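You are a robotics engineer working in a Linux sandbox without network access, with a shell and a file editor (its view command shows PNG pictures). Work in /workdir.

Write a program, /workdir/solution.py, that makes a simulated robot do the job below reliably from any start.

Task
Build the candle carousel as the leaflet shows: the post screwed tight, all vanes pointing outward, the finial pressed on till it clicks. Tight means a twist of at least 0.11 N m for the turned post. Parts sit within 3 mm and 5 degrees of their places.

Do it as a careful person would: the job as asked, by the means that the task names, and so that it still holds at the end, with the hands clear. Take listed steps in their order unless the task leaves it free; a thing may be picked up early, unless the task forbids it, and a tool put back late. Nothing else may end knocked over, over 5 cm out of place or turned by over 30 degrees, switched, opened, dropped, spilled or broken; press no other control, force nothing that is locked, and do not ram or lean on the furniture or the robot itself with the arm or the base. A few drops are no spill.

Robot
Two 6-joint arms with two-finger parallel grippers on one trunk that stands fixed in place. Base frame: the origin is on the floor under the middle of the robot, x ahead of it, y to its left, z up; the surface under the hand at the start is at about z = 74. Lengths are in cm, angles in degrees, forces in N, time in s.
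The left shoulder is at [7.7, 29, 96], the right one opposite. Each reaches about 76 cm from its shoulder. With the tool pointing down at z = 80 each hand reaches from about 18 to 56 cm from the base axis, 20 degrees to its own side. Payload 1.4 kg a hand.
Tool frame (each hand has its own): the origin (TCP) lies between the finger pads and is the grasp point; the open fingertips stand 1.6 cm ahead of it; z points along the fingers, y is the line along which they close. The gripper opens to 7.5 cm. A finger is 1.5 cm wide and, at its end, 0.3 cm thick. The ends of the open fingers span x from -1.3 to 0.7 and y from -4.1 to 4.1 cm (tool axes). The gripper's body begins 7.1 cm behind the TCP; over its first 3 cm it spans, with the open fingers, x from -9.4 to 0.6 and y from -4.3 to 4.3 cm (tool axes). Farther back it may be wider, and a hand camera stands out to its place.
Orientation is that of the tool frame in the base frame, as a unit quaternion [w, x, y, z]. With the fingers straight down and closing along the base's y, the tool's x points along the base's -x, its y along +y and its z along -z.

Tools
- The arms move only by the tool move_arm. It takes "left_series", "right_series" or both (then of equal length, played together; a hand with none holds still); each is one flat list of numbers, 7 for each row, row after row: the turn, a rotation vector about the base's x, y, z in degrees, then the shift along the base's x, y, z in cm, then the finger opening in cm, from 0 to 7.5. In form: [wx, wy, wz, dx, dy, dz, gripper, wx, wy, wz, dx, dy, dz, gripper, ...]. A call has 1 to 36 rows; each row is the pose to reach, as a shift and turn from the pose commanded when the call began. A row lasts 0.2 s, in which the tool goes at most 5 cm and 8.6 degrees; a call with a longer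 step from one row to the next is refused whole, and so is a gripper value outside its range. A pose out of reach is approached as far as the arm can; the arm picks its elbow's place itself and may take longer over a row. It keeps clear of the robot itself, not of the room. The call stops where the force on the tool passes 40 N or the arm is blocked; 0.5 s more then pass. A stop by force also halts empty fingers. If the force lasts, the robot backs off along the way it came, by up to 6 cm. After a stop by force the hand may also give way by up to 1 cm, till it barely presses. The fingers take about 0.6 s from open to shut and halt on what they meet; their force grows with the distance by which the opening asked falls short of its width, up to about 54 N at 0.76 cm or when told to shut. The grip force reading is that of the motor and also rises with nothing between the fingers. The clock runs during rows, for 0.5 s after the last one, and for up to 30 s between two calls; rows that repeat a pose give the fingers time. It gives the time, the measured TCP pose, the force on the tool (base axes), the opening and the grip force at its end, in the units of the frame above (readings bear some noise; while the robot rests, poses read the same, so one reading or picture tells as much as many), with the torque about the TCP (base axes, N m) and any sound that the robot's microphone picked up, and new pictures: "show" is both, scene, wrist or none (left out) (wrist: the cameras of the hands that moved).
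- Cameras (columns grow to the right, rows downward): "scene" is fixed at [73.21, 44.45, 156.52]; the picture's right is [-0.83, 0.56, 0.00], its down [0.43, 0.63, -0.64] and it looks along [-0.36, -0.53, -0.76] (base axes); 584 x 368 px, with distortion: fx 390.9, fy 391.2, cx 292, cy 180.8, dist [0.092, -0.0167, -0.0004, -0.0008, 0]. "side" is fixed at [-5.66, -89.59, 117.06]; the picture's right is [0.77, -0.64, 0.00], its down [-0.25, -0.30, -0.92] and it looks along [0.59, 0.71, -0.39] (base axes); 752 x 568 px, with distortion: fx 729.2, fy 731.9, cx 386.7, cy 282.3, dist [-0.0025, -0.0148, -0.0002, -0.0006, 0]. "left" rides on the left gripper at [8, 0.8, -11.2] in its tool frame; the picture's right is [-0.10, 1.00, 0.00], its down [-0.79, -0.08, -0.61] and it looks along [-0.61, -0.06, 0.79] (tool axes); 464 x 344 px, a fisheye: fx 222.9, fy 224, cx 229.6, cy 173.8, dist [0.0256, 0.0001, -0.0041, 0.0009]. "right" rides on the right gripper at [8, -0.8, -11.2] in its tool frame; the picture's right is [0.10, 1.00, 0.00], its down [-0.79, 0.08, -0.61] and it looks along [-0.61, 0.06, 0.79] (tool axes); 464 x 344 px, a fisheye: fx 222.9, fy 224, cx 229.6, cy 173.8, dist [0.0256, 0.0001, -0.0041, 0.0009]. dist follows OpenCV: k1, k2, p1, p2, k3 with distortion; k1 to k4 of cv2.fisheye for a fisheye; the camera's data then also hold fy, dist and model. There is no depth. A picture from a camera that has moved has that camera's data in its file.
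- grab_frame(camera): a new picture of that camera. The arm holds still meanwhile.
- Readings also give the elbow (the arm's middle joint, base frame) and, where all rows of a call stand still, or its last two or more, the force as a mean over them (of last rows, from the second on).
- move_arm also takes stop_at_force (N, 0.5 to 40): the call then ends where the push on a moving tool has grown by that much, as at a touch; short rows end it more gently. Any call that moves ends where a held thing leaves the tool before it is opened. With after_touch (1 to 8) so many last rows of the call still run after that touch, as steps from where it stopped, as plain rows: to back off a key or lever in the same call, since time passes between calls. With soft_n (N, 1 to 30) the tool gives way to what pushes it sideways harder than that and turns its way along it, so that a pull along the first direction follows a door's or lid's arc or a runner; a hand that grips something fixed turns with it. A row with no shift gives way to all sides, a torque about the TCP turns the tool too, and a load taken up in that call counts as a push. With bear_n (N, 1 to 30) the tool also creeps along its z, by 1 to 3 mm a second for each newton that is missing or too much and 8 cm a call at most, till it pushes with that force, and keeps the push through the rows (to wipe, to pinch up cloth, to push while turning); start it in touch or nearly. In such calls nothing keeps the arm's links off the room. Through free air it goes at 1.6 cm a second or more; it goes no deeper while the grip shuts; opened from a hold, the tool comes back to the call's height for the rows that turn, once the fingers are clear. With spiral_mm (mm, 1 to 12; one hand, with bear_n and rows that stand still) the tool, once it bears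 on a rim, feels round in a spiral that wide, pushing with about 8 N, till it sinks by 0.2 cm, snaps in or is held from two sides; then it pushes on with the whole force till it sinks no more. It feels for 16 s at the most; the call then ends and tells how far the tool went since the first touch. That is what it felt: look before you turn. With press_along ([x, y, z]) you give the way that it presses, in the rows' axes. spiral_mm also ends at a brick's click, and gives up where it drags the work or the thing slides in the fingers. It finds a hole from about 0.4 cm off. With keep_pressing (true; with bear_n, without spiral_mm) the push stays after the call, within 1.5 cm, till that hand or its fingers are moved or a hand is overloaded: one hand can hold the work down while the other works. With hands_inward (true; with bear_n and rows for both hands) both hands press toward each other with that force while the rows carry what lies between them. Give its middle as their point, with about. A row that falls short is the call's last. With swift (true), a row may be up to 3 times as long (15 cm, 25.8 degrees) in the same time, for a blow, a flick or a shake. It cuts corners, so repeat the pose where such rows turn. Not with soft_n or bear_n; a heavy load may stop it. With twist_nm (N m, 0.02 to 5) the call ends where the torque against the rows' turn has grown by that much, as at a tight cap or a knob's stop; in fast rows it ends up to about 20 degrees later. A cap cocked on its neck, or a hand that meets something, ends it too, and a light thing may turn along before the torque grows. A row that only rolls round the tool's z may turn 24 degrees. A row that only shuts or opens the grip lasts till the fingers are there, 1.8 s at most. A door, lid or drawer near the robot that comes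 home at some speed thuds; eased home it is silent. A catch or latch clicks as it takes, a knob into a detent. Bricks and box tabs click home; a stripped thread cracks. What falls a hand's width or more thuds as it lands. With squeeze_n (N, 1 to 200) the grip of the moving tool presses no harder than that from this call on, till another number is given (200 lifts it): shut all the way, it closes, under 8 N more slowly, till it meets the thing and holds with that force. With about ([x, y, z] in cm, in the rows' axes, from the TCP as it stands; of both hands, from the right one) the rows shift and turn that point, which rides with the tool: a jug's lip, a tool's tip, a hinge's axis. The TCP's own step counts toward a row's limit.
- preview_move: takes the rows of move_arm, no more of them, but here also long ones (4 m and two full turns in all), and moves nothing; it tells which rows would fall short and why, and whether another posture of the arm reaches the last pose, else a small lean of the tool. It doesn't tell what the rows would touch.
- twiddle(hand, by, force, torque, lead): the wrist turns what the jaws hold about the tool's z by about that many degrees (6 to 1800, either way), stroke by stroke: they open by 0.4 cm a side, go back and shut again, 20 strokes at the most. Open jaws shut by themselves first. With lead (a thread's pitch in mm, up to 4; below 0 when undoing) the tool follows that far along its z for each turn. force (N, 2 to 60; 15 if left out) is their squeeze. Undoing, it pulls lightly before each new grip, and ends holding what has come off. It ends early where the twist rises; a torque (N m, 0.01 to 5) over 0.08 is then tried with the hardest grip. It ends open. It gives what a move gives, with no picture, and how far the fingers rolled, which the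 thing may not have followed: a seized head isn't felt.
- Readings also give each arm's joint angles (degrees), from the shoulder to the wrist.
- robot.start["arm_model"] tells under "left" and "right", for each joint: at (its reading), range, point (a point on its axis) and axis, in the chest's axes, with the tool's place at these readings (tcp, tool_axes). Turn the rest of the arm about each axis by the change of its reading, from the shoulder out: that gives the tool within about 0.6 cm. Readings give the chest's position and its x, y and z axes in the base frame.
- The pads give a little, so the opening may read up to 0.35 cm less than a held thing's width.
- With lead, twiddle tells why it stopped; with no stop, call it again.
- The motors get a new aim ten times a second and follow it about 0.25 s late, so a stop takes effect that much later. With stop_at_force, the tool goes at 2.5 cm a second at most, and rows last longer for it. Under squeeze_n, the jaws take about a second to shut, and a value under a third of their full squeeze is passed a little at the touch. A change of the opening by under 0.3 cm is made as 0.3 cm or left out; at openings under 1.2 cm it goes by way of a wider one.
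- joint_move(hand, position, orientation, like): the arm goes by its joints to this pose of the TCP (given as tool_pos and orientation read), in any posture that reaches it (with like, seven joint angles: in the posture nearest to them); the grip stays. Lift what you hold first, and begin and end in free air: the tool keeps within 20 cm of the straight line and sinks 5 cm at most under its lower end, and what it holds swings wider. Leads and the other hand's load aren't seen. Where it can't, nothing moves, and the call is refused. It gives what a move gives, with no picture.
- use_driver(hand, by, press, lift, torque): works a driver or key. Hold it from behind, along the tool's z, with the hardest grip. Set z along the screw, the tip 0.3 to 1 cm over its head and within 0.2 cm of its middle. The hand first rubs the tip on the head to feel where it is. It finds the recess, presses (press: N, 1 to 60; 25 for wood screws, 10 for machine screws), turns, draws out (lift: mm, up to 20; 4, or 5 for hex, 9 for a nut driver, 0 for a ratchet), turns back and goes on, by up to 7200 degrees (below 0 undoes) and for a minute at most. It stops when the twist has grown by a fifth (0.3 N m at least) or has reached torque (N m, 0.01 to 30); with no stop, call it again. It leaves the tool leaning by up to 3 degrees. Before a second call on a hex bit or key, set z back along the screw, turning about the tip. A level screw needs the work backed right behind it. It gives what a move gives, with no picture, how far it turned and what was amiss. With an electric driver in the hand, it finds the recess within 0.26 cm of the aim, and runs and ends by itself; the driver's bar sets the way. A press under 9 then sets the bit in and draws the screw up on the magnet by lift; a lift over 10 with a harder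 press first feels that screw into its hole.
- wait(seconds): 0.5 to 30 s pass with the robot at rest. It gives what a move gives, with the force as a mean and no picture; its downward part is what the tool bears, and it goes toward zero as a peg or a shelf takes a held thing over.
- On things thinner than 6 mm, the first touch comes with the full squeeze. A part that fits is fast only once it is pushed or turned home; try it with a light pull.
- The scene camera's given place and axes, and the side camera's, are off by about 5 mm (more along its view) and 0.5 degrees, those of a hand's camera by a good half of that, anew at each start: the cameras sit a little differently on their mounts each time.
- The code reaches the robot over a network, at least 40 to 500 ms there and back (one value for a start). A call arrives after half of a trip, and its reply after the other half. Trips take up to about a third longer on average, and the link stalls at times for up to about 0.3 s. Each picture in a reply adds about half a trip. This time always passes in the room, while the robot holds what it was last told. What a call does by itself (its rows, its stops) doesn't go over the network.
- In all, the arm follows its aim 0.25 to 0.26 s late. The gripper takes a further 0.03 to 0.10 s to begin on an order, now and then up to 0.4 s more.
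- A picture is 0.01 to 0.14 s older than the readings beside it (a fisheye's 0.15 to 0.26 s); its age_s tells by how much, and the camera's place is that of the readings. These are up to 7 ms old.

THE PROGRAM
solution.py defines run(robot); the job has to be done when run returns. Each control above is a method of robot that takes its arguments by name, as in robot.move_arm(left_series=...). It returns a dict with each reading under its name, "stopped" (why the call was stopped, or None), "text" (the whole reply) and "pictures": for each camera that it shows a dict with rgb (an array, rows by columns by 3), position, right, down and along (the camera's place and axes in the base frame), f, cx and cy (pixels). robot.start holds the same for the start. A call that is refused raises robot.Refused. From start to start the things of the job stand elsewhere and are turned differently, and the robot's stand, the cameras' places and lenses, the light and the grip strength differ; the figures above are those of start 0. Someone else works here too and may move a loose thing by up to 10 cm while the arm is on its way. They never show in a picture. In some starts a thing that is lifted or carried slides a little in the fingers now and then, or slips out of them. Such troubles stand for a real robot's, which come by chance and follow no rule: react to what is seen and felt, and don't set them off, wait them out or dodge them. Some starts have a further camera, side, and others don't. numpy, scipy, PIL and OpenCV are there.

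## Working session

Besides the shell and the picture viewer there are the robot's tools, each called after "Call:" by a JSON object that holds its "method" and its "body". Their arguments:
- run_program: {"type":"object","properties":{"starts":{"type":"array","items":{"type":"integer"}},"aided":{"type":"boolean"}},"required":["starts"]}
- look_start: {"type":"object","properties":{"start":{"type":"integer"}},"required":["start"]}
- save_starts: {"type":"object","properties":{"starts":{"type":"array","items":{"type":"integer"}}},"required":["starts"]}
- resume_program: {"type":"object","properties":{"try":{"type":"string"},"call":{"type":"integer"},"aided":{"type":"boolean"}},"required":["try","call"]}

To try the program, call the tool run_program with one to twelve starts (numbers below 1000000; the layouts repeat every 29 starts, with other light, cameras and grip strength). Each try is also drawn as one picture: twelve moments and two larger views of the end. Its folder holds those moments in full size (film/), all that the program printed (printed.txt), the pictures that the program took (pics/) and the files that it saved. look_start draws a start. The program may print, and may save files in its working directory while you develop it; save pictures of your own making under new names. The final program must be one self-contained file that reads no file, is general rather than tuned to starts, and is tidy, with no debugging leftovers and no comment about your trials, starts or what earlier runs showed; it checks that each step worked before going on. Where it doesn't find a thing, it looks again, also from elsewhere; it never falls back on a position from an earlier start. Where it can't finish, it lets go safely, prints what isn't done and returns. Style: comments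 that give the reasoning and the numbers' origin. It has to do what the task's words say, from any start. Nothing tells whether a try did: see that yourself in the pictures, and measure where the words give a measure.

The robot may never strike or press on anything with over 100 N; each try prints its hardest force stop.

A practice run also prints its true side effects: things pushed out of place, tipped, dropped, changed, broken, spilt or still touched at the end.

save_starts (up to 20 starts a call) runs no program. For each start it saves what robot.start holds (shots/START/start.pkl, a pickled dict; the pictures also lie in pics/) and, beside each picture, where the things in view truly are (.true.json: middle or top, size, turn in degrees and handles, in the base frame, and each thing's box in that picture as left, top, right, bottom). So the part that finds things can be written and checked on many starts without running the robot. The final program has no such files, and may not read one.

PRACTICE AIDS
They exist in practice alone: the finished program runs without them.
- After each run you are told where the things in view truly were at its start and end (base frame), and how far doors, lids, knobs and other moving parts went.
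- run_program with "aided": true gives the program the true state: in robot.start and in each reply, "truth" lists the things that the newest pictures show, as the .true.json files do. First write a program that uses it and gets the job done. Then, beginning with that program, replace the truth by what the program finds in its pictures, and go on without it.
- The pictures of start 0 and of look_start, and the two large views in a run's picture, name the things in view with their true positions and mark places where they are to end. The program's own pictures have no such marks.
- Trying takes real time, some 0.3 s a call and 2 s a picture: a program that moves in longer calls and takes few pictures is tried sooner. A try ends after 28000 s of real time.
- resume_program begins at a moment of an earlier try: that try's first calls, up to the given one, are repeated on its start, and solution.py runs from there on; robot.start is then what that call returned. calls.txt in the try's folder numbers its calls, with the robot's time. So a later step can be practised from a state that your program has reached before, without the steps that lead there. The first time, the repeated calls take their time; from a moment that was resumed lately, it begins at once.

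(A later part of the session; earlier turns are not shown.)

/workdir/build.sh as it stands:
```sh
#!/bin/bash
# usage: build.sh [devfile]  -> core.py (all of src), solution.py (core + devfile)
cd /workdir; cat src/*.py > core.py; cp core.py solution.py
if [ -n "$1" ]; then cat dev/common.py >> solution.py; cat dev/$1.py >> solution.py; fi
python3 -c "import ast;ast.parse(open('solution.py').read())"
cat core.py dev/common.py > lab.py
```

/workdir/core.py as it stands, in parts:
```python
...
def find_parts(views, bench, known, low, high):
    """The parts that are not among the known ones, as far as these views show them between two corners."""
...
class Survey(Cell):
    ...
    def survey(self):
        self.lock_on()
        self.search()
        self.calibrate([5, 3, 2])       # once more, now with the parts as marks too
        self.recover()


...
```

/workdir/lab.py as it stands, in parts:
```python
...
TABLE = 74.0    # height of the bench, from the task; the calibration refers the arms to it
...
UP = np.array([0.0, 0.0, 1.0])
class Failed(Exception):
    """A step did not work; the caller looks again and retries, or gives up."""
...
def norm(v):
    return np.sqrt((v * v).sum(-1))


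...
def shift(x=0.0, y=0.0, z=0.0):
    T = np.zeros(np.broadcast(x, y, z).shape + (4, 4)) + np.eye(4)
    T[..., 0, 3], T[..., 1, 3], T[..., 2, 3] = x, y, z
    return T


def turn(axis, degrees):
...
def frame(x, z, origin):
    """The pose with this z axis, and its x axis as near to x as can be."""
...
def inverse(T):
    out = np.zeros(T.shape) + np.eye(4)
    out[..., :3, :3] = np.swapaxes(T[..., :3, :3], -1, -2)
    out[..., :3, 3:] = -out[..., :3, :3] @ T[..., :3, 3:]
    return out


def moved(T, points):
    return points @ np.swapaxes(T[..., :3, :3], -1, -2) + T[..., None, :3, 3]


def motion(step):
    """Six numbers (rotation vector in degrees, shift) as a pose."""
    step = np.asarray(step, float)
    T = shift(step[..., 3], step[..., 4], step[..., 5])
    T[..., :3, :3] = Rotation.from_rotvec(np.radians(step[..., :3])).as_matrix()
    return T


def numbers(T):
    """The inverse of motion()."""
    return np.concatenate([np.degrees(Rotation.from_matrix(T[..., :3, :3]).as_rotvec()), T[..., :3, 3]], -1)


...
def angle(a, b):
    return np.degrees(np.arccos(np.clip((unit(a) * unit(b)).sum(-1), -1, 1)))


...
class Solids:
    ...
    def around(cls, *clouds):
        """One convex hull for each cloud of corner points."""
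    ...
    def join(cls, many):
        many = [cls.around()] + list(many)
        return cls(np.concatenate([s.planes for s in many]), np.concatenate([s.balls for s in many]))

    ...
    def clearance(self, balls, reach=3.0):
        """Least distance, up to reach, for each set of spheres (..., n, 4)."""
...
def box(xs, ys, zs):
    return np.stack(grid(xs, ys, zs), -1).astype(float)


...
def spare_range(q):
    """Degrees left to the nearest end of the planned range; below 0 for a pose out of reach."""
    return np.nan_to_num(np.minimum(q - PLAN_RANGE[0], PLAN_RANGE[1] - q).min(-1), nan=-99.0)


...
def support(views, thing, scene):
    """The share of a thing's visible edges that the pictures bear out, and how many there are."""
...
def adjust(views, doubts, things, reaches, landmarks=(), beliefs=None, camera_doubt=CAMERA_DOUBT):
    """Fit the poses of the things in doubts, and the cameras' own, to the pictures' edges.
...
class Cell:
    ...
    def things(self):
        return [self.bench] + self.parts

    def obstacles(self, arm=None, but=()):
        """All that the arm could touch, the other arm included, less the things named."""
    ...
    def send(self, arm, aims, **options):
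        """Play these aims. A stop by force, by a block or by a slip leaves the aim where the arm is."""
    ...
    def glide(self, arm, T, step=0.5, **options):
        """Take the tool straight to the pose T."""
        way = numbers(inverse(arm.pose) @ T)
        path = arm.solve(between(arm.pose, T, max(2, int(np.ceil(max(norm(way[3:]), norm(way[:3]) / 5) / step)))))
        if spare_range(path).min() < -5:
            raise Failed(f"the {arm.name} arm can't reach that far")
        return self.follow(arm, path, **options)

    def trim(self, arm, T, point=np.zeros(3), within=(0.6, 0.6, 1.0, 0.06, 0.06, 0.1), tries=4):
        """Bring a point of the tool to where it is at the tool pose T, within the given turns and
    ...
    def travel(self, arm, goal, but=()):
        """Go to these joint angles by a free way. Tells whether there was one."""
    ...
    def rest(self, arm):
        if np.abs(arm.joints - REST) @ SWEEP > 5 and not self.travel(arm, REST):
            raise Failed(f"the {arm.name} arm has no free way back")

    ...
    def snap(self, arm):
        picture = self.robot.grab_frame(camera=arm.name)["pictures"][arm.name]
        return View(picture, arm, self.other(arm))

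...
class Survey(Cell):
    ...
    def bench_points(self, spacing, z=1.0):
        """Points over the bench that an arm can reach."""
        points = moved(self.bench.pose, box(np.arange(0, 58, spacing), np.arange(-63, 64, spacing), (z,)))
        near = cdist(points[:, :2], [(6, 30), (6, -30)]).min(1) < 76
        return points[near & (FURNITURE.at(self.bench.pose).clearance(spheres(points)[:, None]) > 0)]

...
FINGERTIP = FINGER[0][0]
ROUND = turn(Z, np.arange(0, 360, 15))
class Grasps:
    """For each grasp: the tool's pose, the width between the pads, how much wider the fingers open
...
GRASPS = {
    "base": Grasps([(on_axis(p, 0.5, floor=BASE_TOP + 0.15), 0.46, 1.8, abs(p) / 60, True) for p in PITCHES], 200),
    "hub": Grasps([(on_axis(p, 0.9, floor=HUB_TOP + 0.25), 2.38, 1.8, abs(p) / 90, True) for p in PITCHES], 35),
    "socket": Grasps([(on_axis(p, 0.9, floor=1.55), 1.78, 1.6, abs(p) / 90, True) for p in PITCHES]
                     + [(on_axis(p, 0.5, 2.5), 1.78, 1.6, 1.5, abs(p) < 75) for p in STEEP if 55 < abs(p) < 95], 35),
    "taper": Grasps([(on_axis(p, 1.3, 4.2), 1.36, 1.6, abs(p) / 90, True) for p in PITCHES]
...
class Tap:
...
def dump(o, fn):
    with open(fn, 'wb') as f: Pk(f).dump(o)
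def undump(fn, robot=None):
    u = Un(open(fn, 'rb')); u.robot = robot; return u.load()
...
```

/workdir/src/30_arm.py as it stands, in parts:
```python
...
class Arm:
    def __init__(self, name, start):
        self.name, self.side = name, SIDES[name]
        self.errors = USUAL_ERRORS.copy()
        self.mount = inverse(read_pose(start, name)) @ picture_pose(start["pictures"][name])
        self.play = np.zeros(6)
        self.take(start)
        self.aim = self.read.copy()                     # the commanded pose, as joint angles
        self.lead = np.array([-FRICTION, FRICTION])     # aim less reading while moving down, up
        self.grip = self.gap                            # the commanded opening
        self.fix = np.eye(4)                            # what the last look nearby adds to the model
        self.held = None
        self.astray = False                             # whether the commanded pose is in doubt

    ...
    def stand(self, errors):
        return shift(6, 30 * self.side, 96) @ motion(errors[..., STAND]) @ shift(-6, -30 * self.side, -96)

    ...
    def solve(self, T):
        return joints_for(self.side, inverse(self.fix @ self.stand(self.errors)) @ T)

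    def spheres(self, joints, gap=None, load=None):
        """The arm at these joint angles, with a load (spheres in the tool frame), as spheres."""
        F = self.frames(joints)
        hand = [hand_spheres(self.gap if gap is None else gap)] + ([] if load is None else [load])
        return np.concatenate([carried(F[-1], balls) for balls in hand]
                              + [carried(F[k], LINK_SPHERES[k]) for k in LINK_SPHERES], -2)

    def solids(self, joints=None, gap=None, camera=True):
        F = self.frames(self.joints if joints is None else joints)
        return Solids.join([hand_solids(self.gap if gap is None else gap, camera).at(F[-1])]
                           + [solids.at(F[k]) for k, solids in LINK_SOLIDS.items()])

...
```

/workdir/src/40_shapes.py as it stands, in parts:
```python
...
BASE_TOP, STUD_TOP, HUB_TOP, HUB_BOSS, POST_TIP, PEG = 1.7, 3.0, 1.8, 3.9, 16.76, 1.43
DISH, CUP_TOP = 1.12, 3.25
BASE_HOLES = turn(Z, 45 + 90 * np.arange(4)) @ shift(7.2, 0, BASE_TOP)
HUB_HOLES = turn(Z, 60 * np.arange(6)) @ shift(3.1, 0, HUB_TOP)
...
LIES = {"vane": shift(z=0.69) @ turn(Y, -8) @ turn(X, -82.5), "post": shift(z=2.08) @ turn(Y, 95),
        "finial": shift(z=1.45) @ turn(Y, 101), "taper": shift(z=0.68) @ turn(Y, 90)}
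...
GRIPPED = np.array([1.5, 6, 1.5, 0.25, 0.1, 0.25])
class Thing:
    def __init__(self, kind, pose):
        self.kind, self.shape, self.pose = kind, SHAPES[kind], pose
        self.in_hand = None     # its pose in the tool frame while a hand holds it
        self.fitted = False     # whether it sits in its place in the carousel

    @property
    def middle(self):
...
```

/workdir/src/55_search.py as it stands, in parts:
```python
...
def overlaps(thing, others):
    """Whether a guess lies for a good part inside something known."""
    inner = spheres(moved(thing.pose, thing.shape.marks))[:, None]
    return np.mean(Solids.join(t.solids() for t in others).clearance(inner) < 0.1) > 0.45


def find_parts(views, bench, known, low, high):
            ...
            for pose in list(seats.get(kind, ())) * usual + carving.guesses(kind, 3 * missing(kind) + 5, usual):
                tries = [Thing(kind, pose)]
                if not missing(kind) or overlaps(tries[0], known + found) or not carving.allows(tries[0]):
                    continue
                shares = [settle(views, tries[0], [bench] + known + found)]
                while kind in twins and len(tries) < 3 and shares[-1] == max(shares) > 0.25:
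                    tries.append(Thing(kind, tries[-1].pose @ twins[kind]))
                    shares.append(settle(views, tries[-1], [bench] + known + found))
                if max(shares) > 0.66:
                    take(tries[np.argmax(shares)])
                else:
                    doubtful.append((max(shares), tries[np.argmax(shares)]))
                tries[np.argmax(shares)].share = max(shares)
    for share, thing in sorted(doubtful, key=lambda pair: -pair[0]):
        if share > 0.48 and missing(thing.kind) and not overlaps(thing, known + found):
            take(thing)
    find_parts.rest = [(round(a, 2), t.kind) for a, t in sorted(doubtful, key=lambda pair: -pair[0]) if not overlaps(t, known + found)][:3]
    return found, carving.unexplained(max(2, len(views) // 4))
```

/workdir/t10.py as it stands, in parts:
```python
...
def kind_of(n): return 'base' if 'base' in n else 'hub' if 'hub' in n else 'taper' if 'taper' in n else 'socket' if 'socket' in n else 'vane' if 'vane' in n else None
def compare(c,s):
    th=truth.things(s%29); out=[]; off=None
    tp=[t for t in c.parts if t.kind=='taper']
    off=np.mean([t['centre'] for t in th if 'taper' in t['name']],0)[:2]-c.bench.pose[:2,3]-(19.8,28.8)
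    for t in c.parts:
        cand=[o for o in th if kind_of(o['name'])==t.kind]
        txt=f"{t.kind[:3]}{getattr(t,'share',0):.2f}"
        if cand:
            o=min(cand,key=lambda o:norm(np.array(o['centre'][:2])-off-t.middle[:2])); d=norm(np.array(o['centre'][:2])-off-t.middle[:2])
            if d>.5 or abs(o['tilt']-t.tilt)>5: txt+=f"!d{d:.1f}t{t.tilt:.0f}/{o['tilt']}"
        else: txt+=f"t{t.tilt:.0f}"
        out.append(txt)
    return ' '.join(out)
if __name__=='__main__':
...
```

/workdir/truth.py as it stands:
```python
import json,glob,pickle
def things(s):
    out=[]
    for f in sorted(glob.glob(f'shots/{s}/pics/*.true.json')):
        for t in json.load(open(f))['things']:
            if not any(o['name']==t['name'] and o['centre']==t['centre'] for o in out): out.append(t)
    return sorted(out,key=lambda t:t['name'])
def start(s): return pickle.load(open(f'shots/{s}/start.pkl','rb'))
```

```bash
cd /workdir && cat > src/80_hands.py <<'E'


# ---------------------------------------------------------------------------------------------
# Handling: choosing grasps, picking parts up and putting them down.
# ---------------------------------------------------------------------------------------------

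BACK_OFF, LIFT = 3.5, 3.0       # cm from which a hand comes to a part, and a part to its place
HOP = 2.5                       # what speaks against putting a part down on the way (see rate)


class Lost(Failed):
    """A part is not where it was thought to be."""

    def __init__(self, part):
        super().__init__(f"the {part.kind} is not where it was")
        self.part = part


class Hands(Survey):
    site = None     # where the carousel is built

    # ----- planning -----

    def rate(self, arm, poses, grasps, which, scene, rise=LIFT):
        """What speaks against holding a part at each of its poses (..., 4, 4) in each of the grasps:
        joints near their ends and little room. Infinite where the hand can't get there and away."""
        tools = poses[..., None, :, :] @ grasps.poses[which]
        shape, tools = tools.shape[:-2], tools.reshape(-1, 4, 4)
        opening = np.broadcast_to(grasps.opening[which], shape).ravel()
        cost, k = np.zeros(len(tools)), np.arange(len(tools))
        for way, least in ((lambda T: T, 0.08), (lambda T: T @ shift(z=-BACK_OFF), 0.4), (lambda T: shift(z=rise) @ T, 0.2)):
            joints = arm.solve(way(tools[k]))
            spare = spare_range(joints)
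            k, joints, spare = k[spare > 0], joints[spare > 0], spare[spare > 0]
            room = self.room(arm, joints, scene, opening[k]) if len(k) else spare
            cost[k] += 1.5 / (spare + 2) + 0.1 / np.maximum(room, least)
            k = k[room > least]
        out = np.full(len(tools), np.inf)
        out[k] = cost[k]
        return out.reshape(shape)

    def rests(self, part, scene):
        """Poses in which the part could be put down, each in all the turns that look the same."""
        ways = [ROUND] if part.kind in ("hub", "socket", "post", "finial") else []
        if part.kind in LIES:
            flips = turn(Z, np.zeros(2) if part.kind == "vane" else np.array([0, 180]))
            ways += [yaw @ LIES[part.kind] @ flips for yaw in turn(Z, np.arange(0, 360, 20))]
        points = self.bench_points(1.5, 0.0)
        local = moved(inverse(self.bench.pose), points)
        free = np.minimum(scene.clearance(spheres(points + UP)[:, None], 12), local[:, 0] + 1.5)
        free = np.minimum(free, norm(points - self.site) - 14)
        out = []
        for way in ways:
            need = 2 + norm((moved(way[0], part.shape.marks - part.shape.middle) - way[0, :3, 3])[:, :2]).max()
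            if way is ways[0] or way is ways[-1] or out and len(way) != len(out[-1]):
                spots = []
                for arm in self.arms:
                    reach = norm(points[:, :2] - (6, 30 * arm.side))
                    worth = np.where(free > need, np.minimum(free - need, 2.5) - np.abs(reach - 39) / 4, -np.inf)
                    for _ in range(3):
                        if worth.max() > -6:
                            spots.append(points[np.argmax(worth)])
                            worth[norm(points - spots[-1]) < 8] = -np.inf
            middle = moved(way[0], part.shape.middle[None])[0] * (1, 1, 0)
            out += [shift(*(spot - middle)) @ way for spot in spots]
        return out

    def choose(self, part, seats, rise, clear_site=False):
        """How to go on with a loose part: the arm, the grasp, the part's pose in the turn that the
        grasp refers to, and where to put it down first (None if it can go straight to a seat)."""
        grasps, scene = GRASPS[part.kind], self.obstacles(but=[part])
        every, fitting = np.arange(len(grasps.cost)), np.flatnonzero(grasps.fits)
        if part.kind not in ("vane", "base", "hub") and part.tilt > 3:     # so that the pads can close level
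            part.pose = frame(-UP, part.pose[:3, 2], part.pose[:3, 3])
        here = part.pose @ grasps.turns
        picks = np.array([self.rate(arm, here, grasps, every, scene) for arm in self.arms]) + grasps.cost
        picks += self.random.uniform(0, 1.5 * part.tries, picks.shape)      # after a failure, try another way
        finish = np.full((2, len(every)), np.inf)
        finish[:, fitting] = [self.rate(arm, seats, grasps, fitting, scene, rise).min(0) for arm in self.arms]
        onward, spot = finish + (np.inf if clear_site else 0), None
        if (picks.min(1) + onward).min() > HOP + 2.5 and part.kind != "base":
            rests = self.rests(part, scene)
            first = np.cumsum([0] + [len(r) for r in rests[:-1]])
            at = np.array([np.minimum.reduceat(self.rate(arm, np.concatenate(rests), grasps, every, scene), first)
                           for arm in self.arms])
            later = finish if np.isfinite(finish).any() else np.where(grasps.fits, 0, np.inf)[None]
            for _ in range(3):      # the least still to come from each rest, over up to three more picks
                rest_cost = (at + grasps.cost + later[:, None]).min((0, 2)) + HOP
                via = at + rest_cost[:, None]
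                later = np.minimum(later, via.min(1))
            spot = np.where(via.min(1) < onward, via.argmin(1), -1)
            onward = np.minimum(onward, via.min(1))
        total = picks + onward[:, None]
        if not np.isfinite(total.min()):
            raise Failed(f"no way was found to take the {part.kind}")
        a, k, g = np.unravel_index(np.argmin(total), total.shape)
        return self.arms[a], g, grasps.turns[k], None if spot is None or spot[a, g] < 0 else rests[spot[a, g]]

    # ----- looking closely -----

    def look(self, arms, doubts, reaches=(7, 5, 3, 2)):
        """Take a picture with each of these hands, and fit the things in doubts and the hands to them.
        Returns for each thing how well the pictures bear it out, or None if they show too little."""
        self.views = [self.snap(arm) for arm in arms]
        marks = [t for t in self.things() if t not in doubts and (t.in_hand is None or any(a.held is t for a in arms))
                 and min(norm(t.middle - v.pose[:3, 3]) for v in self.views) < 30 + t.shape.size]
        adjust(self.views, doubts, self.things(), reaches, marks)
        for view in self.views:
            view.arm.fix = view.pose @ inverse(view.model) @ view.fix
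        scene = Solids.join(t.solids() for t in self.things())
        shares = {t: support(self.views, t, scene) for t in doubts}
        return {t: share if count > 12 else None for t, (share, count) in shares.items()}

    def expect(self, arms, doubts, reaches=(7, 5, 3, 2)):
        """Look, and raise Lost for a thing that plainly isn't there."""
        before = {t: t.pose for t in doubts}
        shares = self.look(arms, doubts, reaches)
        trace("look", [(t.kind, shares[t] and round(shares[t], 2), np.round(t.pose[:3, 3] - before[t][:3, 3], 2)) for t in doubts])
        for t, share in shares.items():
            if share is not None and share < 0.33:
                t.pose = before[t]
                raise Lost(t)
        return shares

    # ----- picking and placing -----

    def set_grip(self, arm, opening, **options):
        arm.grip = float(np.clip(opening, 0, 7.5))
        return self.send(arm, np.array([arm.aim] * 3), **options)

    def reach(self, arm, T, but=()):
        """Bring the tool to a pose by a free way, with the other arm out of it."""
        arm.fix = np.eye(4)
        goal = arm.solve(T)
        if spare_range(goal) < -3:
            raise Failed(f"the {arm.name} arm can't reach that far")
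        other = self.other(arm)
        if other.held is None and other.solids().clearance(arm.spheres(goal), 9) < 8:
            self.rest(other)
        if not self.travel(arm, goal, but):
            self.rest(other)
            if not self.travel(arm, goal, but):
                raise Failed(f"the {arm.name} arm has no free way")

    def pick(self, arm, part, grasp, twist):
        grasps = GRASPS[part.kind]
        hold = twist @ grasps.poses[grasp]
        trace("pick", part.kind, arm.name, grasp, np.round(part.middle, 1), round(angle((part.pose @ hold)[:3, 2], -UP)))
        arm.grip = min(grasps.opening[grasp], arm.gap)
        arm.gap = max(grasps.opening[grasp], arm.gap)
        self.reach(arm, part.pose @ hold @ shift(z=-BACK_OFF))
        self.set_grip(arm, grasps.opening[grasp])
        self.expect([arm], {part: part.doubt / 2})
        self.glide(arm, part.pose @ hold @ shift(z=-1.2))
        self.expect([arm], {part: part.doubt / 4}, (4, 3, 2))
        self.glide(arm, part.pose @ hold, 0.3)
        miss = self.trim(arm, part.pose @ hold, FINGERTIP * UP, (2, 2, 2, 0.13, 0.13, 0.11), 2)
        self.set_grip(arm, 0, squeeze_n=grasps.squeeze)
        self.set_grip(arm, 0)
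        trace("closed", round(miss, 1), arm.gap, numbers(inverse(part.pose @ hold) @ arm.pose))
        if not -0.4 < arm.gap - grasps.width[grasp] < 0.25 or arm.gap < 0.08:
            self.let_go(arm, grasps.opening[grasp])
            raise Lost(part)
        # The pads square the part up and centre it; in their plane it stays where it lay.
        slid = numbers(inverse(arm.pose) @ part.pose @ hold) * (0, 1, 0, 1, 0, 1)
        arm.held, part.in_hand, arm.grasp = part, motion(slid) @ inverse(hold), grasp
        self.glide(arm, shift(z=LIFT) @ arm.pose)
        self.expect([arm], {part: GRIPPED})

    def let_go(self, arm, opening):
        """Open and draw back along the fingers."""
        if arm.held is not None:
            arm.held.in_hand, arm.held = None, None
        self.set_grip(arm, opening)
        for back in (BACK_OFF, 2, 1):
            if spare_range(arm.solve(arm.pose @ shift(z=-back))) > -4:
                return self.glide(arm, arm.pose @ shift(z=-back))

    def best_of(self, arm, poses, rise):
        """That one of the held part's possible poses which suits the arm best, as it now holds it."""
        part, grasps = arm.held, GRASPS[arm.held.kind]
        as_held = Grasps([(inverse(part.in_hand), grasps.width[arm.grasp], grasps.slack[arm.grasp], 0, True)], 0)
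        scene = self.obstacles(but=[part])
        cost = self.rate(arm, poses, as_held, [0], scene, rise)[:, 0]
        if not np.isfinite(cost.min()):     # it sits a little otherwise than planned
            joints = arm.solve(poses @ as_held.poses[0])
            cost = np.where(spare_range(joints) > -3, 0, np.inf)
            cost[cost == 0] = -self.room(arm, joints[cost == 0], scene, as_held.opening[0])
            if cost.min() > 0.15:
                raise Failed(f"the {part.kind} can't be brought to its place as it is held")
        return int(np.argmin(cost))

    def put_down(self, arm, poses):
        part = arm.held
        pose = poses[self.best_of(arm, poses, LIFT)]
        trace("put", part.kind, np.round(pose[:3, 3], 1), round(angle(pose[:3, 2], UP)))
        self.reach(arm, shift(z=LIFT) @ pose @ inverse(part.in_hand))
        self.expect([arm], {part: GRIPPED / 2})
        self.glide(arm, shift(z=0.7) @ pose @ inverse(part.in_hand))
        self.glide(arm, shift(z=-0.1) @ pose @ inverse(part.in_hand), 0.25, learn=False)
        trace("down", numbers(inverse(pose) @ part.pose))
        if part.pose[2, 3] > pose[2, 3] + 0.1:
            self.glide(arm, shift(z=pose[2, 3] - part.pose[2, 3] - 0.1) @ arm.pose, 0.25, learn=False)
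        if abs(pose[2, 2]) > 0.99:
            part.pose = frame(part.pose[:3, 0], UP, np.r_[part.pose[:2, 3], TABLE])
        self.let_go(arm, GRASPS[part.kind].opening[arm.grasp])
        self.expect([arm], {part: part.doubt})

    def fetch(self, part, seats, rise):
        """Get the part into a hand in a grasp that can take it to one of the seats. Returns the arm."""
        for _ in range(5):
            arm, grasp, twist, rest = self.choose(part, seats, rise)
            self.pick(arm, part, grasp, twist)
            if rest is None:
                return arm
            self.put_down(arm, rest)
        raise Failed(f"the {part.kind} could not be turned the right way")
E
python3 - <<'E'
s=open('/workdir/src/40_shapes.py').read()
s=s.replace("""        self.fitted = False     # whether it sits in its place in the carousel
""","""        self.fitted = False     # whether it sits in its place in the carousel
        self.tries = 0          # how often handling it has failed
""")
open('/workdir/src/40_shapes.py','w').write(s)
s=open('/workdir/src/30_arm.py').read()
s=s.replace("""        self.held = None
""","""        self.held, self.grasp = None, None              # the part in the hand, and in which grasp
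""")
open('/workdir/src/30_arm.py','w').write(s)
s=open('/workdir/dev/common.py').read()
s+='''
T0 = time.time()
class Trace:
    robot = None; f = None
    def __call__(s, *a):
        line = ' '.join(str(x) for x in a).replace('array', '').replace('np.float64', '')
        if s.robot is None: return print(line)
        s.f = s.f or open('trace.txt', 'w')
        s.f.write(f'[{s.robot.n} {time.time() - T0:.0f}s] {line}\\n'); s.f.flush()
trace = Trace()
'''
open('/workdir/dev/common.py','w').write(s)
E
cat > src/90_job.py <<'E'


# ---------------------------------------------------------------------------------------------
# The job, in the leaflet's order.
# ---------------------------------------------------------------------------------------------

class Job(Hands):
    def the(self, kind):
        return next(t for t in self.parts if t.kind == kind)

    def choose_site(self):
        """Between the racks, where both hands reach and one can stand upright over the post."""
        points = moved(self.bench.pose, box(np.arange(7, 22, 0.5), np.arange(-12, 12, 0.5), (0,)))
        points = points[self.bench.solids().clearance(spheres(points + UP)[:, None], 15) > 10.3]
        near, far = np.sort(cdist(points[:, :2], [(6, 30), (6, -30)])).T
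        overhang = np.maximum(10.5 - moved(inverse(self.bench.pose), points)[:, 0], 0)
        cost = np.maximum(near - 42, 0) + 0.15 * np.abs(far - 44) + 0.3 * overhang + np.maximum(33 - points[:, 0], 0)
        self.site = points[np.argmin(cost)]

    def seats(self, kind):
        """The poses in which the next part of this kind can sit, as the carousel stands or will stand."""
        base = self.the("base").pose if self.the("base").fitted else shift(*self.site)
        return base @ {"base": ROUND, "post": shift(z=BASE_TOP) @ ROUND, "hub": shift(z=15.9) @ ROUND,
                       "socket": (BASE_HOLES[:, None] @ shift(z=-DISH) @ ROUND).reshape(-1, 4, 4),
                       "taper": (BASE_HOLES[:, None] @ shift(z=0.3) @ ROUND).reshape(-1, 4, 4),
                       "vane": shift(z=15.9) @ ROUND @ HUB_HOLES[0], "finial": shift(z=15.9 + HUB_BOSS) @ ROUND}[kind]

    def clear_site(self):
        for part in self.parts:
            if part.kind not in ("base", "taper") and norm((moved(part.pose, part.shape.marks) - self.site)[:, :2]).min() < 12:
                arm, grasp, twist, rest = self.choose(part, self.seats(part.kind), LIFT, clear_site=True)
                self.pick(arm, part, grasp, twist)
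                self.put_down(arm, rest)

    def move_base(self):
        base = self.the("base")
        self.put_down(self.fetch(base, self.seats("base"), LIFT), self.seats("base"))
        base.fitted = True
E
./build.sh survey; cat > t12.py <<'E'
from lab import *
for s in map(int,sys.argv[1:]):
    c=undump(f'v/det{s}.pkl'); c.__class__=Job; c.clutter=Solids.around()
    for t in c.parts: t.tries=0
    c.choose_site(); print('start',s,'site',c.site,'bench',c.bench.pose[:2,3])
    for t in list(c.parts):
        if t.kind=='taper' and t is not c.the('taper'): continue
        t0=time.time()
        try:
            arm,g,tw,rest=c.choose(t,c.seats(t.kind),LIFT)
            print(' ',t.kind,t.middle[:2].round(),arm.name[0],g,round(angle((t.pose@tw@GRASPS[t.kind].poses[g])[:3,2],-UP)),None if rest is None else (rest[0][:2,3].round(),round(angle(rest[0][:3,2],UP))),round(time.time()-t0,1),end=';')
        except Failed as e: print(' ',t.kind,t.middle,e,round(time.time()-t0,1),end=';')
    print()
E
export OMP_NUM_THREADS=1; (python3 t12.py 0 > v/s.txt 2>&1 & python3 t12.py 8 > v/f.txt 2>&1; wait); cat v/s.txt v/f.txt
```

```text
start 0 site [36.37 -6.93 74.  ] bench [ 25.87 -10.92]
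  base [ 53. -13.] r 0 0 None 0.2;  hub [ 54. -29.] r 4 24 None 0.2;  taper [46.  7.] l 0 1 None 0.8;  socket [63.  5.] l 6 34 None 0.4;  socket [30. -3.] r 0 0 None 0.5;  socket [ 30. -10.] r 0 0 None 0.5;  socket [41. 13.] l 2 12 None 0.6;  finial [ 30. -42.] r 11 32 (array([ 32., -64.]), 101) 0.7;  vane [ 30. -32.] r 65 15 None 0.2;  vane [ 35. -17.] r 12 15 None 0.2;  vane [ 55. -58.] r 93 47 (array([ 34., -69.]), 83) 0.9;  vane [ 46. -46.] r 11 24 None 0.2;  vane [ 55. -58.] r 93 47 (array([ 34., -69.]), 83) 1.0;  vane [ 55. -58.] r 93 47 (array([ 34., -69.]), 83) 0.9;  post [54. 11.] l 23 35 (array([ 44., -24.]), 0) 1.4;
start 8 site [41.24  7.25 74.  ] bench [31.26  4.22]
  base [67. 26.] l 6 34 None 0.2;  hub [56.  2.] l 4 24 None 0.1;  post [59. 56.] l 14 45 (array([37., 55.]), 0) 1.1;  taper [51. 22.] l 0 1 None 0.8;  socket [41. 15.] l 0 0 None 0.5;  socket [36. 45.] l 0 0 None 0.5;  socket [36. 45.] l 0 0 None 0.5;  finial [ 58. -46.] r 22 18 (array([ 50., -45.]), 101) 0.6;  vane [42.  1.] l 11 24 None 0.2;  vane [ 36. -27.] r 65 15 None 0.2;  vane [ 61.92 -13.95  75.21] no way was found to take the vane 0.9;  vane [ 36. -16.] r 92 39 (array([ 43., -52.]), 83) 0.9;  vane [ 56. -33.] r 92 39 (array([ 43., -52.]), 83) 0.8;  vane [ 36. -27.] r 65 15 None 0.2;  socket [69. 41.] l 8 42 None 0.5;
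```

```bash
cd /workdir && python3 - <<'E'
s=open('src/55_search.py').read()
s=s.replace("""                if max(shares) > 0.66:
""","""                if overlaps(tries[np.argmax(shares)], known + found):
                    continue
                if max(shares) > 0.66:
""")
s=s.replace("clearance(inner) < 0.1) > 0.45","clearance(inner) < 0.2) > 0.5")
open('src/55_search.py','w').write(s)
s=open('t10.py').read()
s=s.replace("    return ' '.join(out)","""    for o in th:
        if not any(t.kind==kind_of(o['name']) and norm(np.array(o['centre'][:2])-off-t.middle[:2])<1.6 for t in c.parts): out.append('MISSING '+o['name']+str(o['centre']))
    return ' '.join(out)""").replace("if d>.5 or","if d>1.3 or")
open('t10.py','w').write(s)
E
./build.sh survey; export OMP_NUM_THREADS=1; (python3 t10.py 0 1 3 > v/s.txt & python3 t10.py 4 5 8 > v/f.txt; wait); cat v/s.txt v/f.txt | cut -c1-260
cat > dev/a1.py <<'E'
def save(c, name):
    c.calls = c.robot.n + getattr(c, 'base_calls', 0); c.log = c.robot.log; dump(c, name + '.pkl'); trace('SAVED', name, c.calls)
def run(robot):
    robot=Tap(robot); trace.robot=robot; c=Job(robot)
    try:
        c.survey(); save(c,'survey'); trace([(t.kind,round(t.share,2)) for t in c.parts])
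        c.choose_site(); c.clear_site(); save(c,'cleared')
        c.move_base(); save(c,'base')
        post=c.the('post'); arm=c.fetch(post,c.seats('post'),2.3); save(c,'post')
    except Failed as e: trace('FAILED',e); print('FAILED',e); save(c,'failed')
    print('t',round(time.time()-T0),round(time.process_time()),robot.n)
E
./build.sh a1
```

```text
Traceback (most recent call last):
  File "/workdir/t10.py", line 22, in <module>
    c.parts,rest=find_parts(c.views,c.bench,[],b+(-9,-64),b+(55,64))
                 ~~~~~~~~~~^^^^^^^^^^^^^^^^^^^^^^^^^^^^^^^^^^^^^^^^^
  File "/workdir/lab.py", line 1052, in find_parts
    shares = [settle(views, tries[0], [bench] + known + found)]
              ~~~~~~^^^^^^^^^^^^^^^^^^^^^^^^^^^^^^^^^^^^^^^^^^
  File "/workdir/lab.py", line 1010, in settle
    adjust(views, {thing: 2 * (STANDING if upright else LYING)}, things, [8, 6, 4, 3], camera_doubt=None)
    ~~~~~~^^^^^^^^^^^^^^^^^^^^^^^^^^^^^^^^^^^^^^^^^^^^^^^^^^^^^^^^^^^^^^^^^^^^^^^^^^^^^^^^^^^^^^^^^^^^^^^
  File "/workdir/lab.py", line 762, in adjust
    place()
    ~~~~~^^
  File "/workdir/lab.py", line 756, in place
    view.place()
    ~~~~~~~~~~^^
  File "/workdir/lab.py", line 623, in place
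    self.model = self.fix @ self.arm.camera_for(self.read, self.play, self.arm.errors)
                 ^^^^^^^^
AttributeError: 'View' object has no attribute 'fix'
Traceback (most recent call last):
  File "/workdir/t10.py", line 22, in <module>
    c.parts,rest=find_parts(c.views,c.bench,[],b+(-9,-64),b+(55,64))
                 ~~~~~~~~~~^^^^^^^^^^^^^^^^^^^^^^^^^^^^^^^^^^^^^^^^^
  File "/workdir/lab.py", line 1052, in find_parts
    shares = [settle(views, tries[0], [bench] + known + found)]
              ~~~~~~^^^^^^^^^^^^^^^^^^^^^^^^^^^^^^^^^^^^^^^^^^
  File "/workdir/lab.py", line 1010, in settle
    adjust(views, {thing: 2 * (STANDING if upright else LYING)}, things, [8, 6, 4, 3], camera_doubt=None)
    ~~~~~~^^^^^^^^^^^^^^^^^^^^^^^^^^^^^^^^^^^^^^^^^^^^^^^^^^^^^^^^^^^^^^^^^^^^^^^^^^^^^^^^^^^^^^^^^^^^^^^
  File "/workdir/lab.py", line 762, in adjust
    place()
    ~~~~~^^
  File "/workdir/lab.py", line 756, in place
    view.place()
    ~~~~~~~~~~^^
  File "/workdir/lab.py", line 623, in place
    self.model = self.fix @ self.arm.camera_for(self.read, self.play, self.arm.errors)
                 ^^^^^^^^
AttributeError: 'View' object has no attribute 'fix'
```

```bash
cd /workdir && echo "View.fix = np.eye(4)" >> dev/common.py && ./build.sh a1; export OMP_NUM_THREADS=1; (python3 t10.py 0 1 3 > v/s.txt & python3 t10.py 4 5 8 > v/f.txt; wait); cat v/s.txt v/f.txt | cut -c1-260
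```

```text
0 18 t 15 1399 bas0.89 hub0.85 tap0.76 tap0.78 tap0.83 tap0.79 soc0.69 soc0.71 soc0.67 soc0.68 fin0.82t102 van0.83 van0.78 van0.76 van0.89 pos0.68t95 van0.86 van0.67 [(np.float64(0.38), 'vane'), (np.float64(0.35), 'finial'), (np.float64(0.35), 'vane')]
1 18 t 10 652 bas0.73 hub0.83 pos0.76t95 tap0.80 tap0.83 tap0.83 tap0.84 fin0.72t102 van0.89 van0.87 van0.88 van0.81 van0.70 van0.66 soc0.65 soc0.63 soc0.58 soc0.57 [(np.float64(0.35), 'socket'), (np.float64(0.3), 'socket'), (np.float64(0.29), 'socket')]
3 18 t 20 3397 bas0.90 hub0.83 tap0.82 tap0.80 tap0.76 tap0.76 soc0.69 soc0.68 soc0.70 fin0.72t101 van0.87 van0.79!d1.3t82/82 van0.79 van0.71 van0.76 soc0.66 pos0.64t95 van0.61!d1.7t83/82 MISSING wooden vane[44.6, -57.9, 75.3] [(np.float64(0.43), 'finial'), (n
4 18 t 21 4701 bas0.84 hub0.80 tap0.86 tap0.88 tap0.85 tap0.84 soc0.69 fin0.69t102 van0.81 van0.79 van0.86 van0.82 van0.78 pos0.65t88 soc0.63 soc0.63!d0.2t1/6 soc0.60 van0.58 [(np.float64(0.42), 'socket'), (np.float64(0.4), 'socket'), (np.float64(0.37), 'socke
5 17 t 14 1234 bas0.89 hub0.77 tap0.85 tap0.80 tap0.82 tap0.80 soc0.70 soc0.74 soc0.69 soc0.74 fin0.76t101 van0.86 van0.83 van0.81 van0.71 pos0.66t95 van0.59 MISSING wooden vane[70.7, -35.6, 75.3] [(np.float64(0.41), 'vane'), (np.float64(0.37), 'vane'), (np.fl
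8 17 t 15 1698 bas0.78 hub0.86 pos0.74t95 tap0.79 tap0.72 tap0.84 tap0.84 soc0.70 soc0.69 fin0.78t102 van0.82 van0.71 van0.73 van0.76 van0.68 soc0.67 soc0.64 MISSING wooden vane[45.2, -21.9, 76.4] [(np.float64(0.38), 'vane'), (np.float64(0.32), 'vane'), (np.fl
```

Call:
{"method": "run_program", "body": {"starts": [0,1], "aided": true}}

```text
start 0: the program ran to its end; ended at 330 s after 150 calls; force stops 0; side effects: car post is still touched; picture: runs/014_start0/film.png
truly, at the start (base frame, cm): round carousel base middle [52.4, -12.8, 75.5], turned -4.0 degrees; brass candle socket middle [62.7, 5.5, 75.6], turned 167.0 degrees; small red taper middle [45.4, 28.8, 78.0], turned -90.0 degrees; brass candle socket middle [30.1, -2.5, 75.6], turned 57.0 degrees; small red taper middle [45.4, 21.6, 78.0], turned -90.0 degrees; brass candle socket middle [40.7, 13.4, 75.6], turned -101.0 degrees; small red taper middle [45.4, 14.4, 78.0], turned -90.0 degrees; brass candle socket middle [30.1, -10.2, 75.6], turned 79.0 degrees; small red taper middle [45.4, 7.2, 78.0], turned -90.0 degrees; vane hub middle [53.3, -29.1, 76.4], turned -92.0 degrees; wooden vane middle [34.6, -17.0, 75.3], turned 81.0 degrees; wooden vane middle [33.6, -53.1, 75.8], turned -33.0 degrees; wooden vane middle [45.7, -45.8, 75.3], turned 100.0 degrees; wooden vane middle [29.6, -32.0, 75.3], turned -76.0 degrees; wooden vane middle [58.4, -42.2, 75.3], turned -62.0 degrees; wooden vane middle [54.3, -58.1, 75.3], turned 164.0 degrees
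truly, at the end (base frame, cm): round carousel base middle [36.1, -7.0, 75.5], turned -150.0 degrees; brass candle socket middle [62.7, 5.5, 75.6], turned 167.0 degrees; small red taper middle [45.4, 28.8, 78.0], turned -90.0 degrees; brass candle socket middle [43.4, -36.0, 75.7], turned -146.0 degrees; small red taper middle [45.4, 21.6, 78.0], turned -90.0 degrees; brass candle socket middle [40.7, 13.4, 75.6], turned -101.0 degrees; small red taper middle [45.4, 14.4, 78.0], turned -90.0 degrees; brass candle socket middle [43.5, -24.1, 75.7], turned -55.0 degrees; small red taper middle [45.4, 7.2, 78.0], turned -90.0 degrees; vane hub middle [53.3, -29.1, 76.4], turned -92.0 degrees; wooden vane middle [42.1, -66.3, 75.3], turned -39.0 degrees; wooden vane middle [33.6, -53.1, 75.8], turned -33.0 degrees; wooden vane middle [45.7, -45.8, 75.3], turned 100.0 degrees; wooden vane middle [29.6, -32.0, 75.3], turned -76.0 degrees; wooden vane middle [58.4, -42.2, 75.3], turned -62.0 degrees; wooden vane middle [54.3, -58.1, 75.3], turned 164.0 degrees
t 223 30 150

start 1: the program ran to its end; ended at 332 s after 152 calls; force stops 0; side effects: none; picture: runs/014_start1/film.png
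truly, at the start (base frame, cm): round carousel base middle [64.1, 10.9, 75.5], turned 4.0 degrees; brass candle socket middle [47.0, 9.3, 75.6], turned -148.0 degrees; small red taper middle [40.4, 38.8, 78.0], turned -90.0 degrees; brass candle socket middle [27.6, 21.8, 75.7], turned 67.0 degrees; small red taper middle [40.4, 31.6, 78.0], turned -90.0 degrees; brass candle socket middle [47.8, 19.3, 75.6], turned 163.0 degrees; small red taper middle [40.4, 24.4, 78.0], turned -90.0 degrees; brass candle socket middle [54.1, 26.4, 75.6], turned 6.0 degrees; small red taper middle [40.4, 17.2, 78.0], turned -90.0 degrees; vane hub middle [53.4, -20.6, 76.4], turned -45.0 degrees; wooden vane middle [47.6, -1.0, 75.3], turned 105.0 degrees; wooden vane middle [35.2, -21.7, 76.4], turned 0.0 degrees; wooden vane middle [26.3, -23.5, 75.3], turned -66.0 degrees; wooden vane middle [26.5, -7.0, 75.3], turned 82.0 degrees; wooden vane middle [40.8, -48.1, 75.3], turned 26.0 degrees; wooden vane middle [41.8, -37.7, 75.3], turned 149.0 degrees
truly, at the end (base frame, cm): round carousel base middle [56.1, 10.2, 75.5], turned -3.0 degrees; brass candle socket middle [40.3, 46.7, 75.7], turned 64.0 degrees; small red taper middle [40.4, 38.8, 78.0], turned -90.0 degrees; brass candle socket middle [27.6, 21.8, 75.7], turned 67.0 degrees; small red taper middle [40.4, 31.6, 78.0], turned -90.0 degrees; brass candle socket middle [47.8, 19.3, 75.6], turned 163.0 degrees; small red taper middle [40.4, 24.4, 78.0], turned -90.0 degrees; brass candle socket middle [54.1, 26.4, 75.6], turned 6.0 degrees; small red taper middle [40.4, 17.2, 78.0], turned -90.0 degrees; vane hub middle [53.4, -20.6, 76.4], turned -45.0 degrees; wooden vane middle [37.1, -63.9, 75.3], turned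 -39.0 degrees; wooden vane middle [35.2, -21.7, 76.4], turned 0.0 degrees; wooden vane middle [26.3, -23.5, 75.3], turned -66.0 degrees; wooden vane middle [46.1, -29.1, 75.3], turned -21.0 degrees; wooden vane middle [40.8, -48.1, 75.3], turned 26.0 degrees; wooden vane middle [41.8, -37.7, 75.3], turned 149.0 degrees
FAILED the left arm was stopped: stopped in row 12 (left hand): the held thing left the tool; the commanded pose is now the measured one
t 221 22 152
```

```bash
cd /workdir; cut -c1-170 runs/014_start0/trace.txt; echo; cut -c1-170 runs/014_start1/trace.txt | tail -22
```

```text
[46 84s] SAVED survey 46
[46 84s] [('base', (0.82)), ('hub', (0.76)), ('taper', (0.79)), ('taper', (0.73)), ('taper', (0.8)), ('taper', (0.83)), ('socket', (0.7)), ('socket', (0.69)), ('socket', 
[46 85s] pick socket right 0 [ 30.4 -10.4  75.7] 0
[50 99s] look [('socket', (0.72), ([ 0.06, -0.05, -0.  ]))]
[52 100s] look [('socket', (0.78), ([ 0.03,  0.  , -0.  ]))]
[55 104s] closed 0.9 1.84 [ 0.07 -0.09 -0.02 -0.12 -0.02  0.01]
[57 106s] look [('socket', (0.65), ([ 0.12,  0.09, -0.15]))]
[57 106s] put socket [ 43.9 -24.4  74. ] 0
[59 113s] look [('socket', (0.73), ([0.19, 0.06, 0.07]))]
[61 116s] down [ 0.09  0.21  0.24 -0.16  0.02 -0.05]
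[64 118s] look [('socket', (0.74), ([-0.19,  0.07,  0.  ]))]
[64 119s] pick socket right 0 [30.4 -2.6 75.7] 0
[67 124s] look [('socket', (0.7), ([ 0.07, -0.06,  0.  ]))]
[69 126s] look [('socket', (0.65), ([-0.  , -0.03, -0.  ]))]
[72 129s] closed 0.7 1.86 [ 0.   -0.11  0.46 -0.08  0.03 -0.01]
[74 132s] look [('socket', (0.69), ([0.03, 0.26, 0.1 ]))]
[74 132s] put socket [ 43.9 -36.4  74. ] 0
[77 142s] look [('socket', (0.71), ([ 0.29,  0.03, -0.02]))]
[79 145s] down [ 0.08  0.11  0.14  0.01 -0.01  0.1 ]
[83 149s] look [('socket', (0.69), ([-0.01,  0.14, -0.01]))]
[83 150s] pick vane right 13 [ 34.9 -17.2  75.2] 9
[86 154s] look [('vane', (0.92), ([-0.09,  0.01,  0.12]))]
[88 156s] look [('vane', (0.92), ([-0.02,  0.  ,  0.01]))]
[93 160s] closed 1.9 1.3 [-0.26 -0.15 -0.53 -0.14  0.05 -0.11]
[95 162s] look [('vane', (0.89), ([ 0.01,  0.05, -0.09]))]
[95 162s] put vane [ 39.4 -64.2  74.7] 83
[97 167s] look [('vane', (0.8), ([0.15, 0.07, 0.14]))]
[99 169s] down [ 0.03 -0.08 -0.09  0.04 -0.1  -0.04]
[103 172s] look [('vane', (0.86), ([0.01, 0.1 , 0.17]))]
[103 172s] SAVED cleared 103
[103 173s] pick base right 0 [ 52.8 -12.9  75.5] 0
[107 177s] look [('base', (0.94), ([-0.01,  0.03,  0.  ]))]
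[109 179s] look [('base', (0.92), ([ 0.01, -0.  , -0.  ]))]
[112 181s] closed 0.8 0.46 [ 0.37  0.22  0.22  0.   -0.03 -0.06]
[114 183s] look [('base', (0.93), ([-0.02,  0.08, -0.14]))]
[114 183s] put base [36.4 -6.9 74. ] 0
[116 187s] look [('base', (0.91), ([-0.05, -0.01, -0.05]))]
[118 189s] down [ 0.57 -0.34 -0.09  0.17  0.2  -0.03]
[121 191s] look [('base', (0.92), ([0.01, 0.  , 0.01]))]
[121 191s] SAVED base 121
[121 192s] pick post left 13 [54.4 11.  75.4] 45
[124 195s] look [('post', (0.76), ([-0.03, -0.09, -0.02]))]
[126 196s] look [('post', (0.67), ([0.  , 0.01, 0.  ]))]
[131 199s] closed 1.7 2.4 [ 0.79 -0.35 -0.03  0.09 -0.22  0.2 ]
[133 201s] look [('post', (0.58), ([-0.1 , -0.12, -0.02]))]
[133 201s] put post [32.  49.1 74. ] 0
[135 207s] look [('post', (0.58), ([0.13, 0.04, 0.02]))]
[137 210s] down [ 0.35 -0.06 -0.43  0.09  0.2  -0.21]
[140 212s] look [('post', (0.69), ([-0.  ,  0.02, -0.  ]))]
[140 212s] pick post left 0 [31.8 49.1 82.4] 0
[143 217s] look [('post', (0.67), ([-0.02, -0.03, -0.  ]))]
[145 218s] look [('post', (0.7), ([ 0.04, -0.02, -0.  ]))]
[148 221s] closed 0.9 2.42 [-0.01 -0.02  0.28 -0.11  0.06  0.02]
[150 223s] look [('post', (0.67), ([ 0.09, -0.03, -0.09]))]
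[150 223s] SAVED post 150

[113 178s] put vane [ 43.1 -28.5  74.7] 83
[115 182s] look [('vane', (0.78), ([-0.17, -0.15,  0.14]))]
[117 184s] down [ 0.1   0.12  0.26 -0.1  -0.13  0.09]
[121 187s] look [('vane', (0.89), ([ 0.1 ,  0.17, -0.12]))]
[121 188s] pick vane right 12 [48.2 -1.3 75.2] 14
[124 191s] look [('vane', (0.92), ([-0.07, -0.03,  0.09]))]
[126 192s] look [('vane', (0.92), ([-0.04,  0.  ,  0.01]))]
[129 195s] closed 0.8 1.29 [-0.05 -0.56  0.05 -0.31  0.06 -0.05]
[131 196s] look [('vane', (0.88), ([ 0.22,  0.05, -0.05]))]
[131 196s] put vane [ 34.7 -61.8  74.7] 83
[133 200s] look [('vane', (0.73), ([0.02, 0.21, 0.15]))]
[135 202s] down [-0.14 -0.39  0.22 -0.05 -0.14  0.04]
[139 205s] look [('vane', (0.8), ([ 0.06, -0.09,  0.09]))]
[139 205s] SAVED cleared 139
[139 205s] pick base left 6 [64.8 10.6 75.5] 34
[142 208s] look [('base', (0.93), ([0.  , 0.05, 0.  ]))]
[144 210s] look [('base', (0.91), ([ 0.01, -0.01,  0.  ]))]
[149 215s] closed 0.5 0.48 [ 0.13  0.26 -0.48  0.02  0.09 -0.01]
[151 218s] look [('base', (0.89), ([ 0.06, -0.01, -0.05]))]
[151 218s] put base [36.7  1.5 74. ] 0
[152 221s] FAILED the left arm was stopped: stopped in row 12 (left hand): the held thing left the tool; the commanded pose is now the measured one
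[152 221s] SAVED failed 152
```

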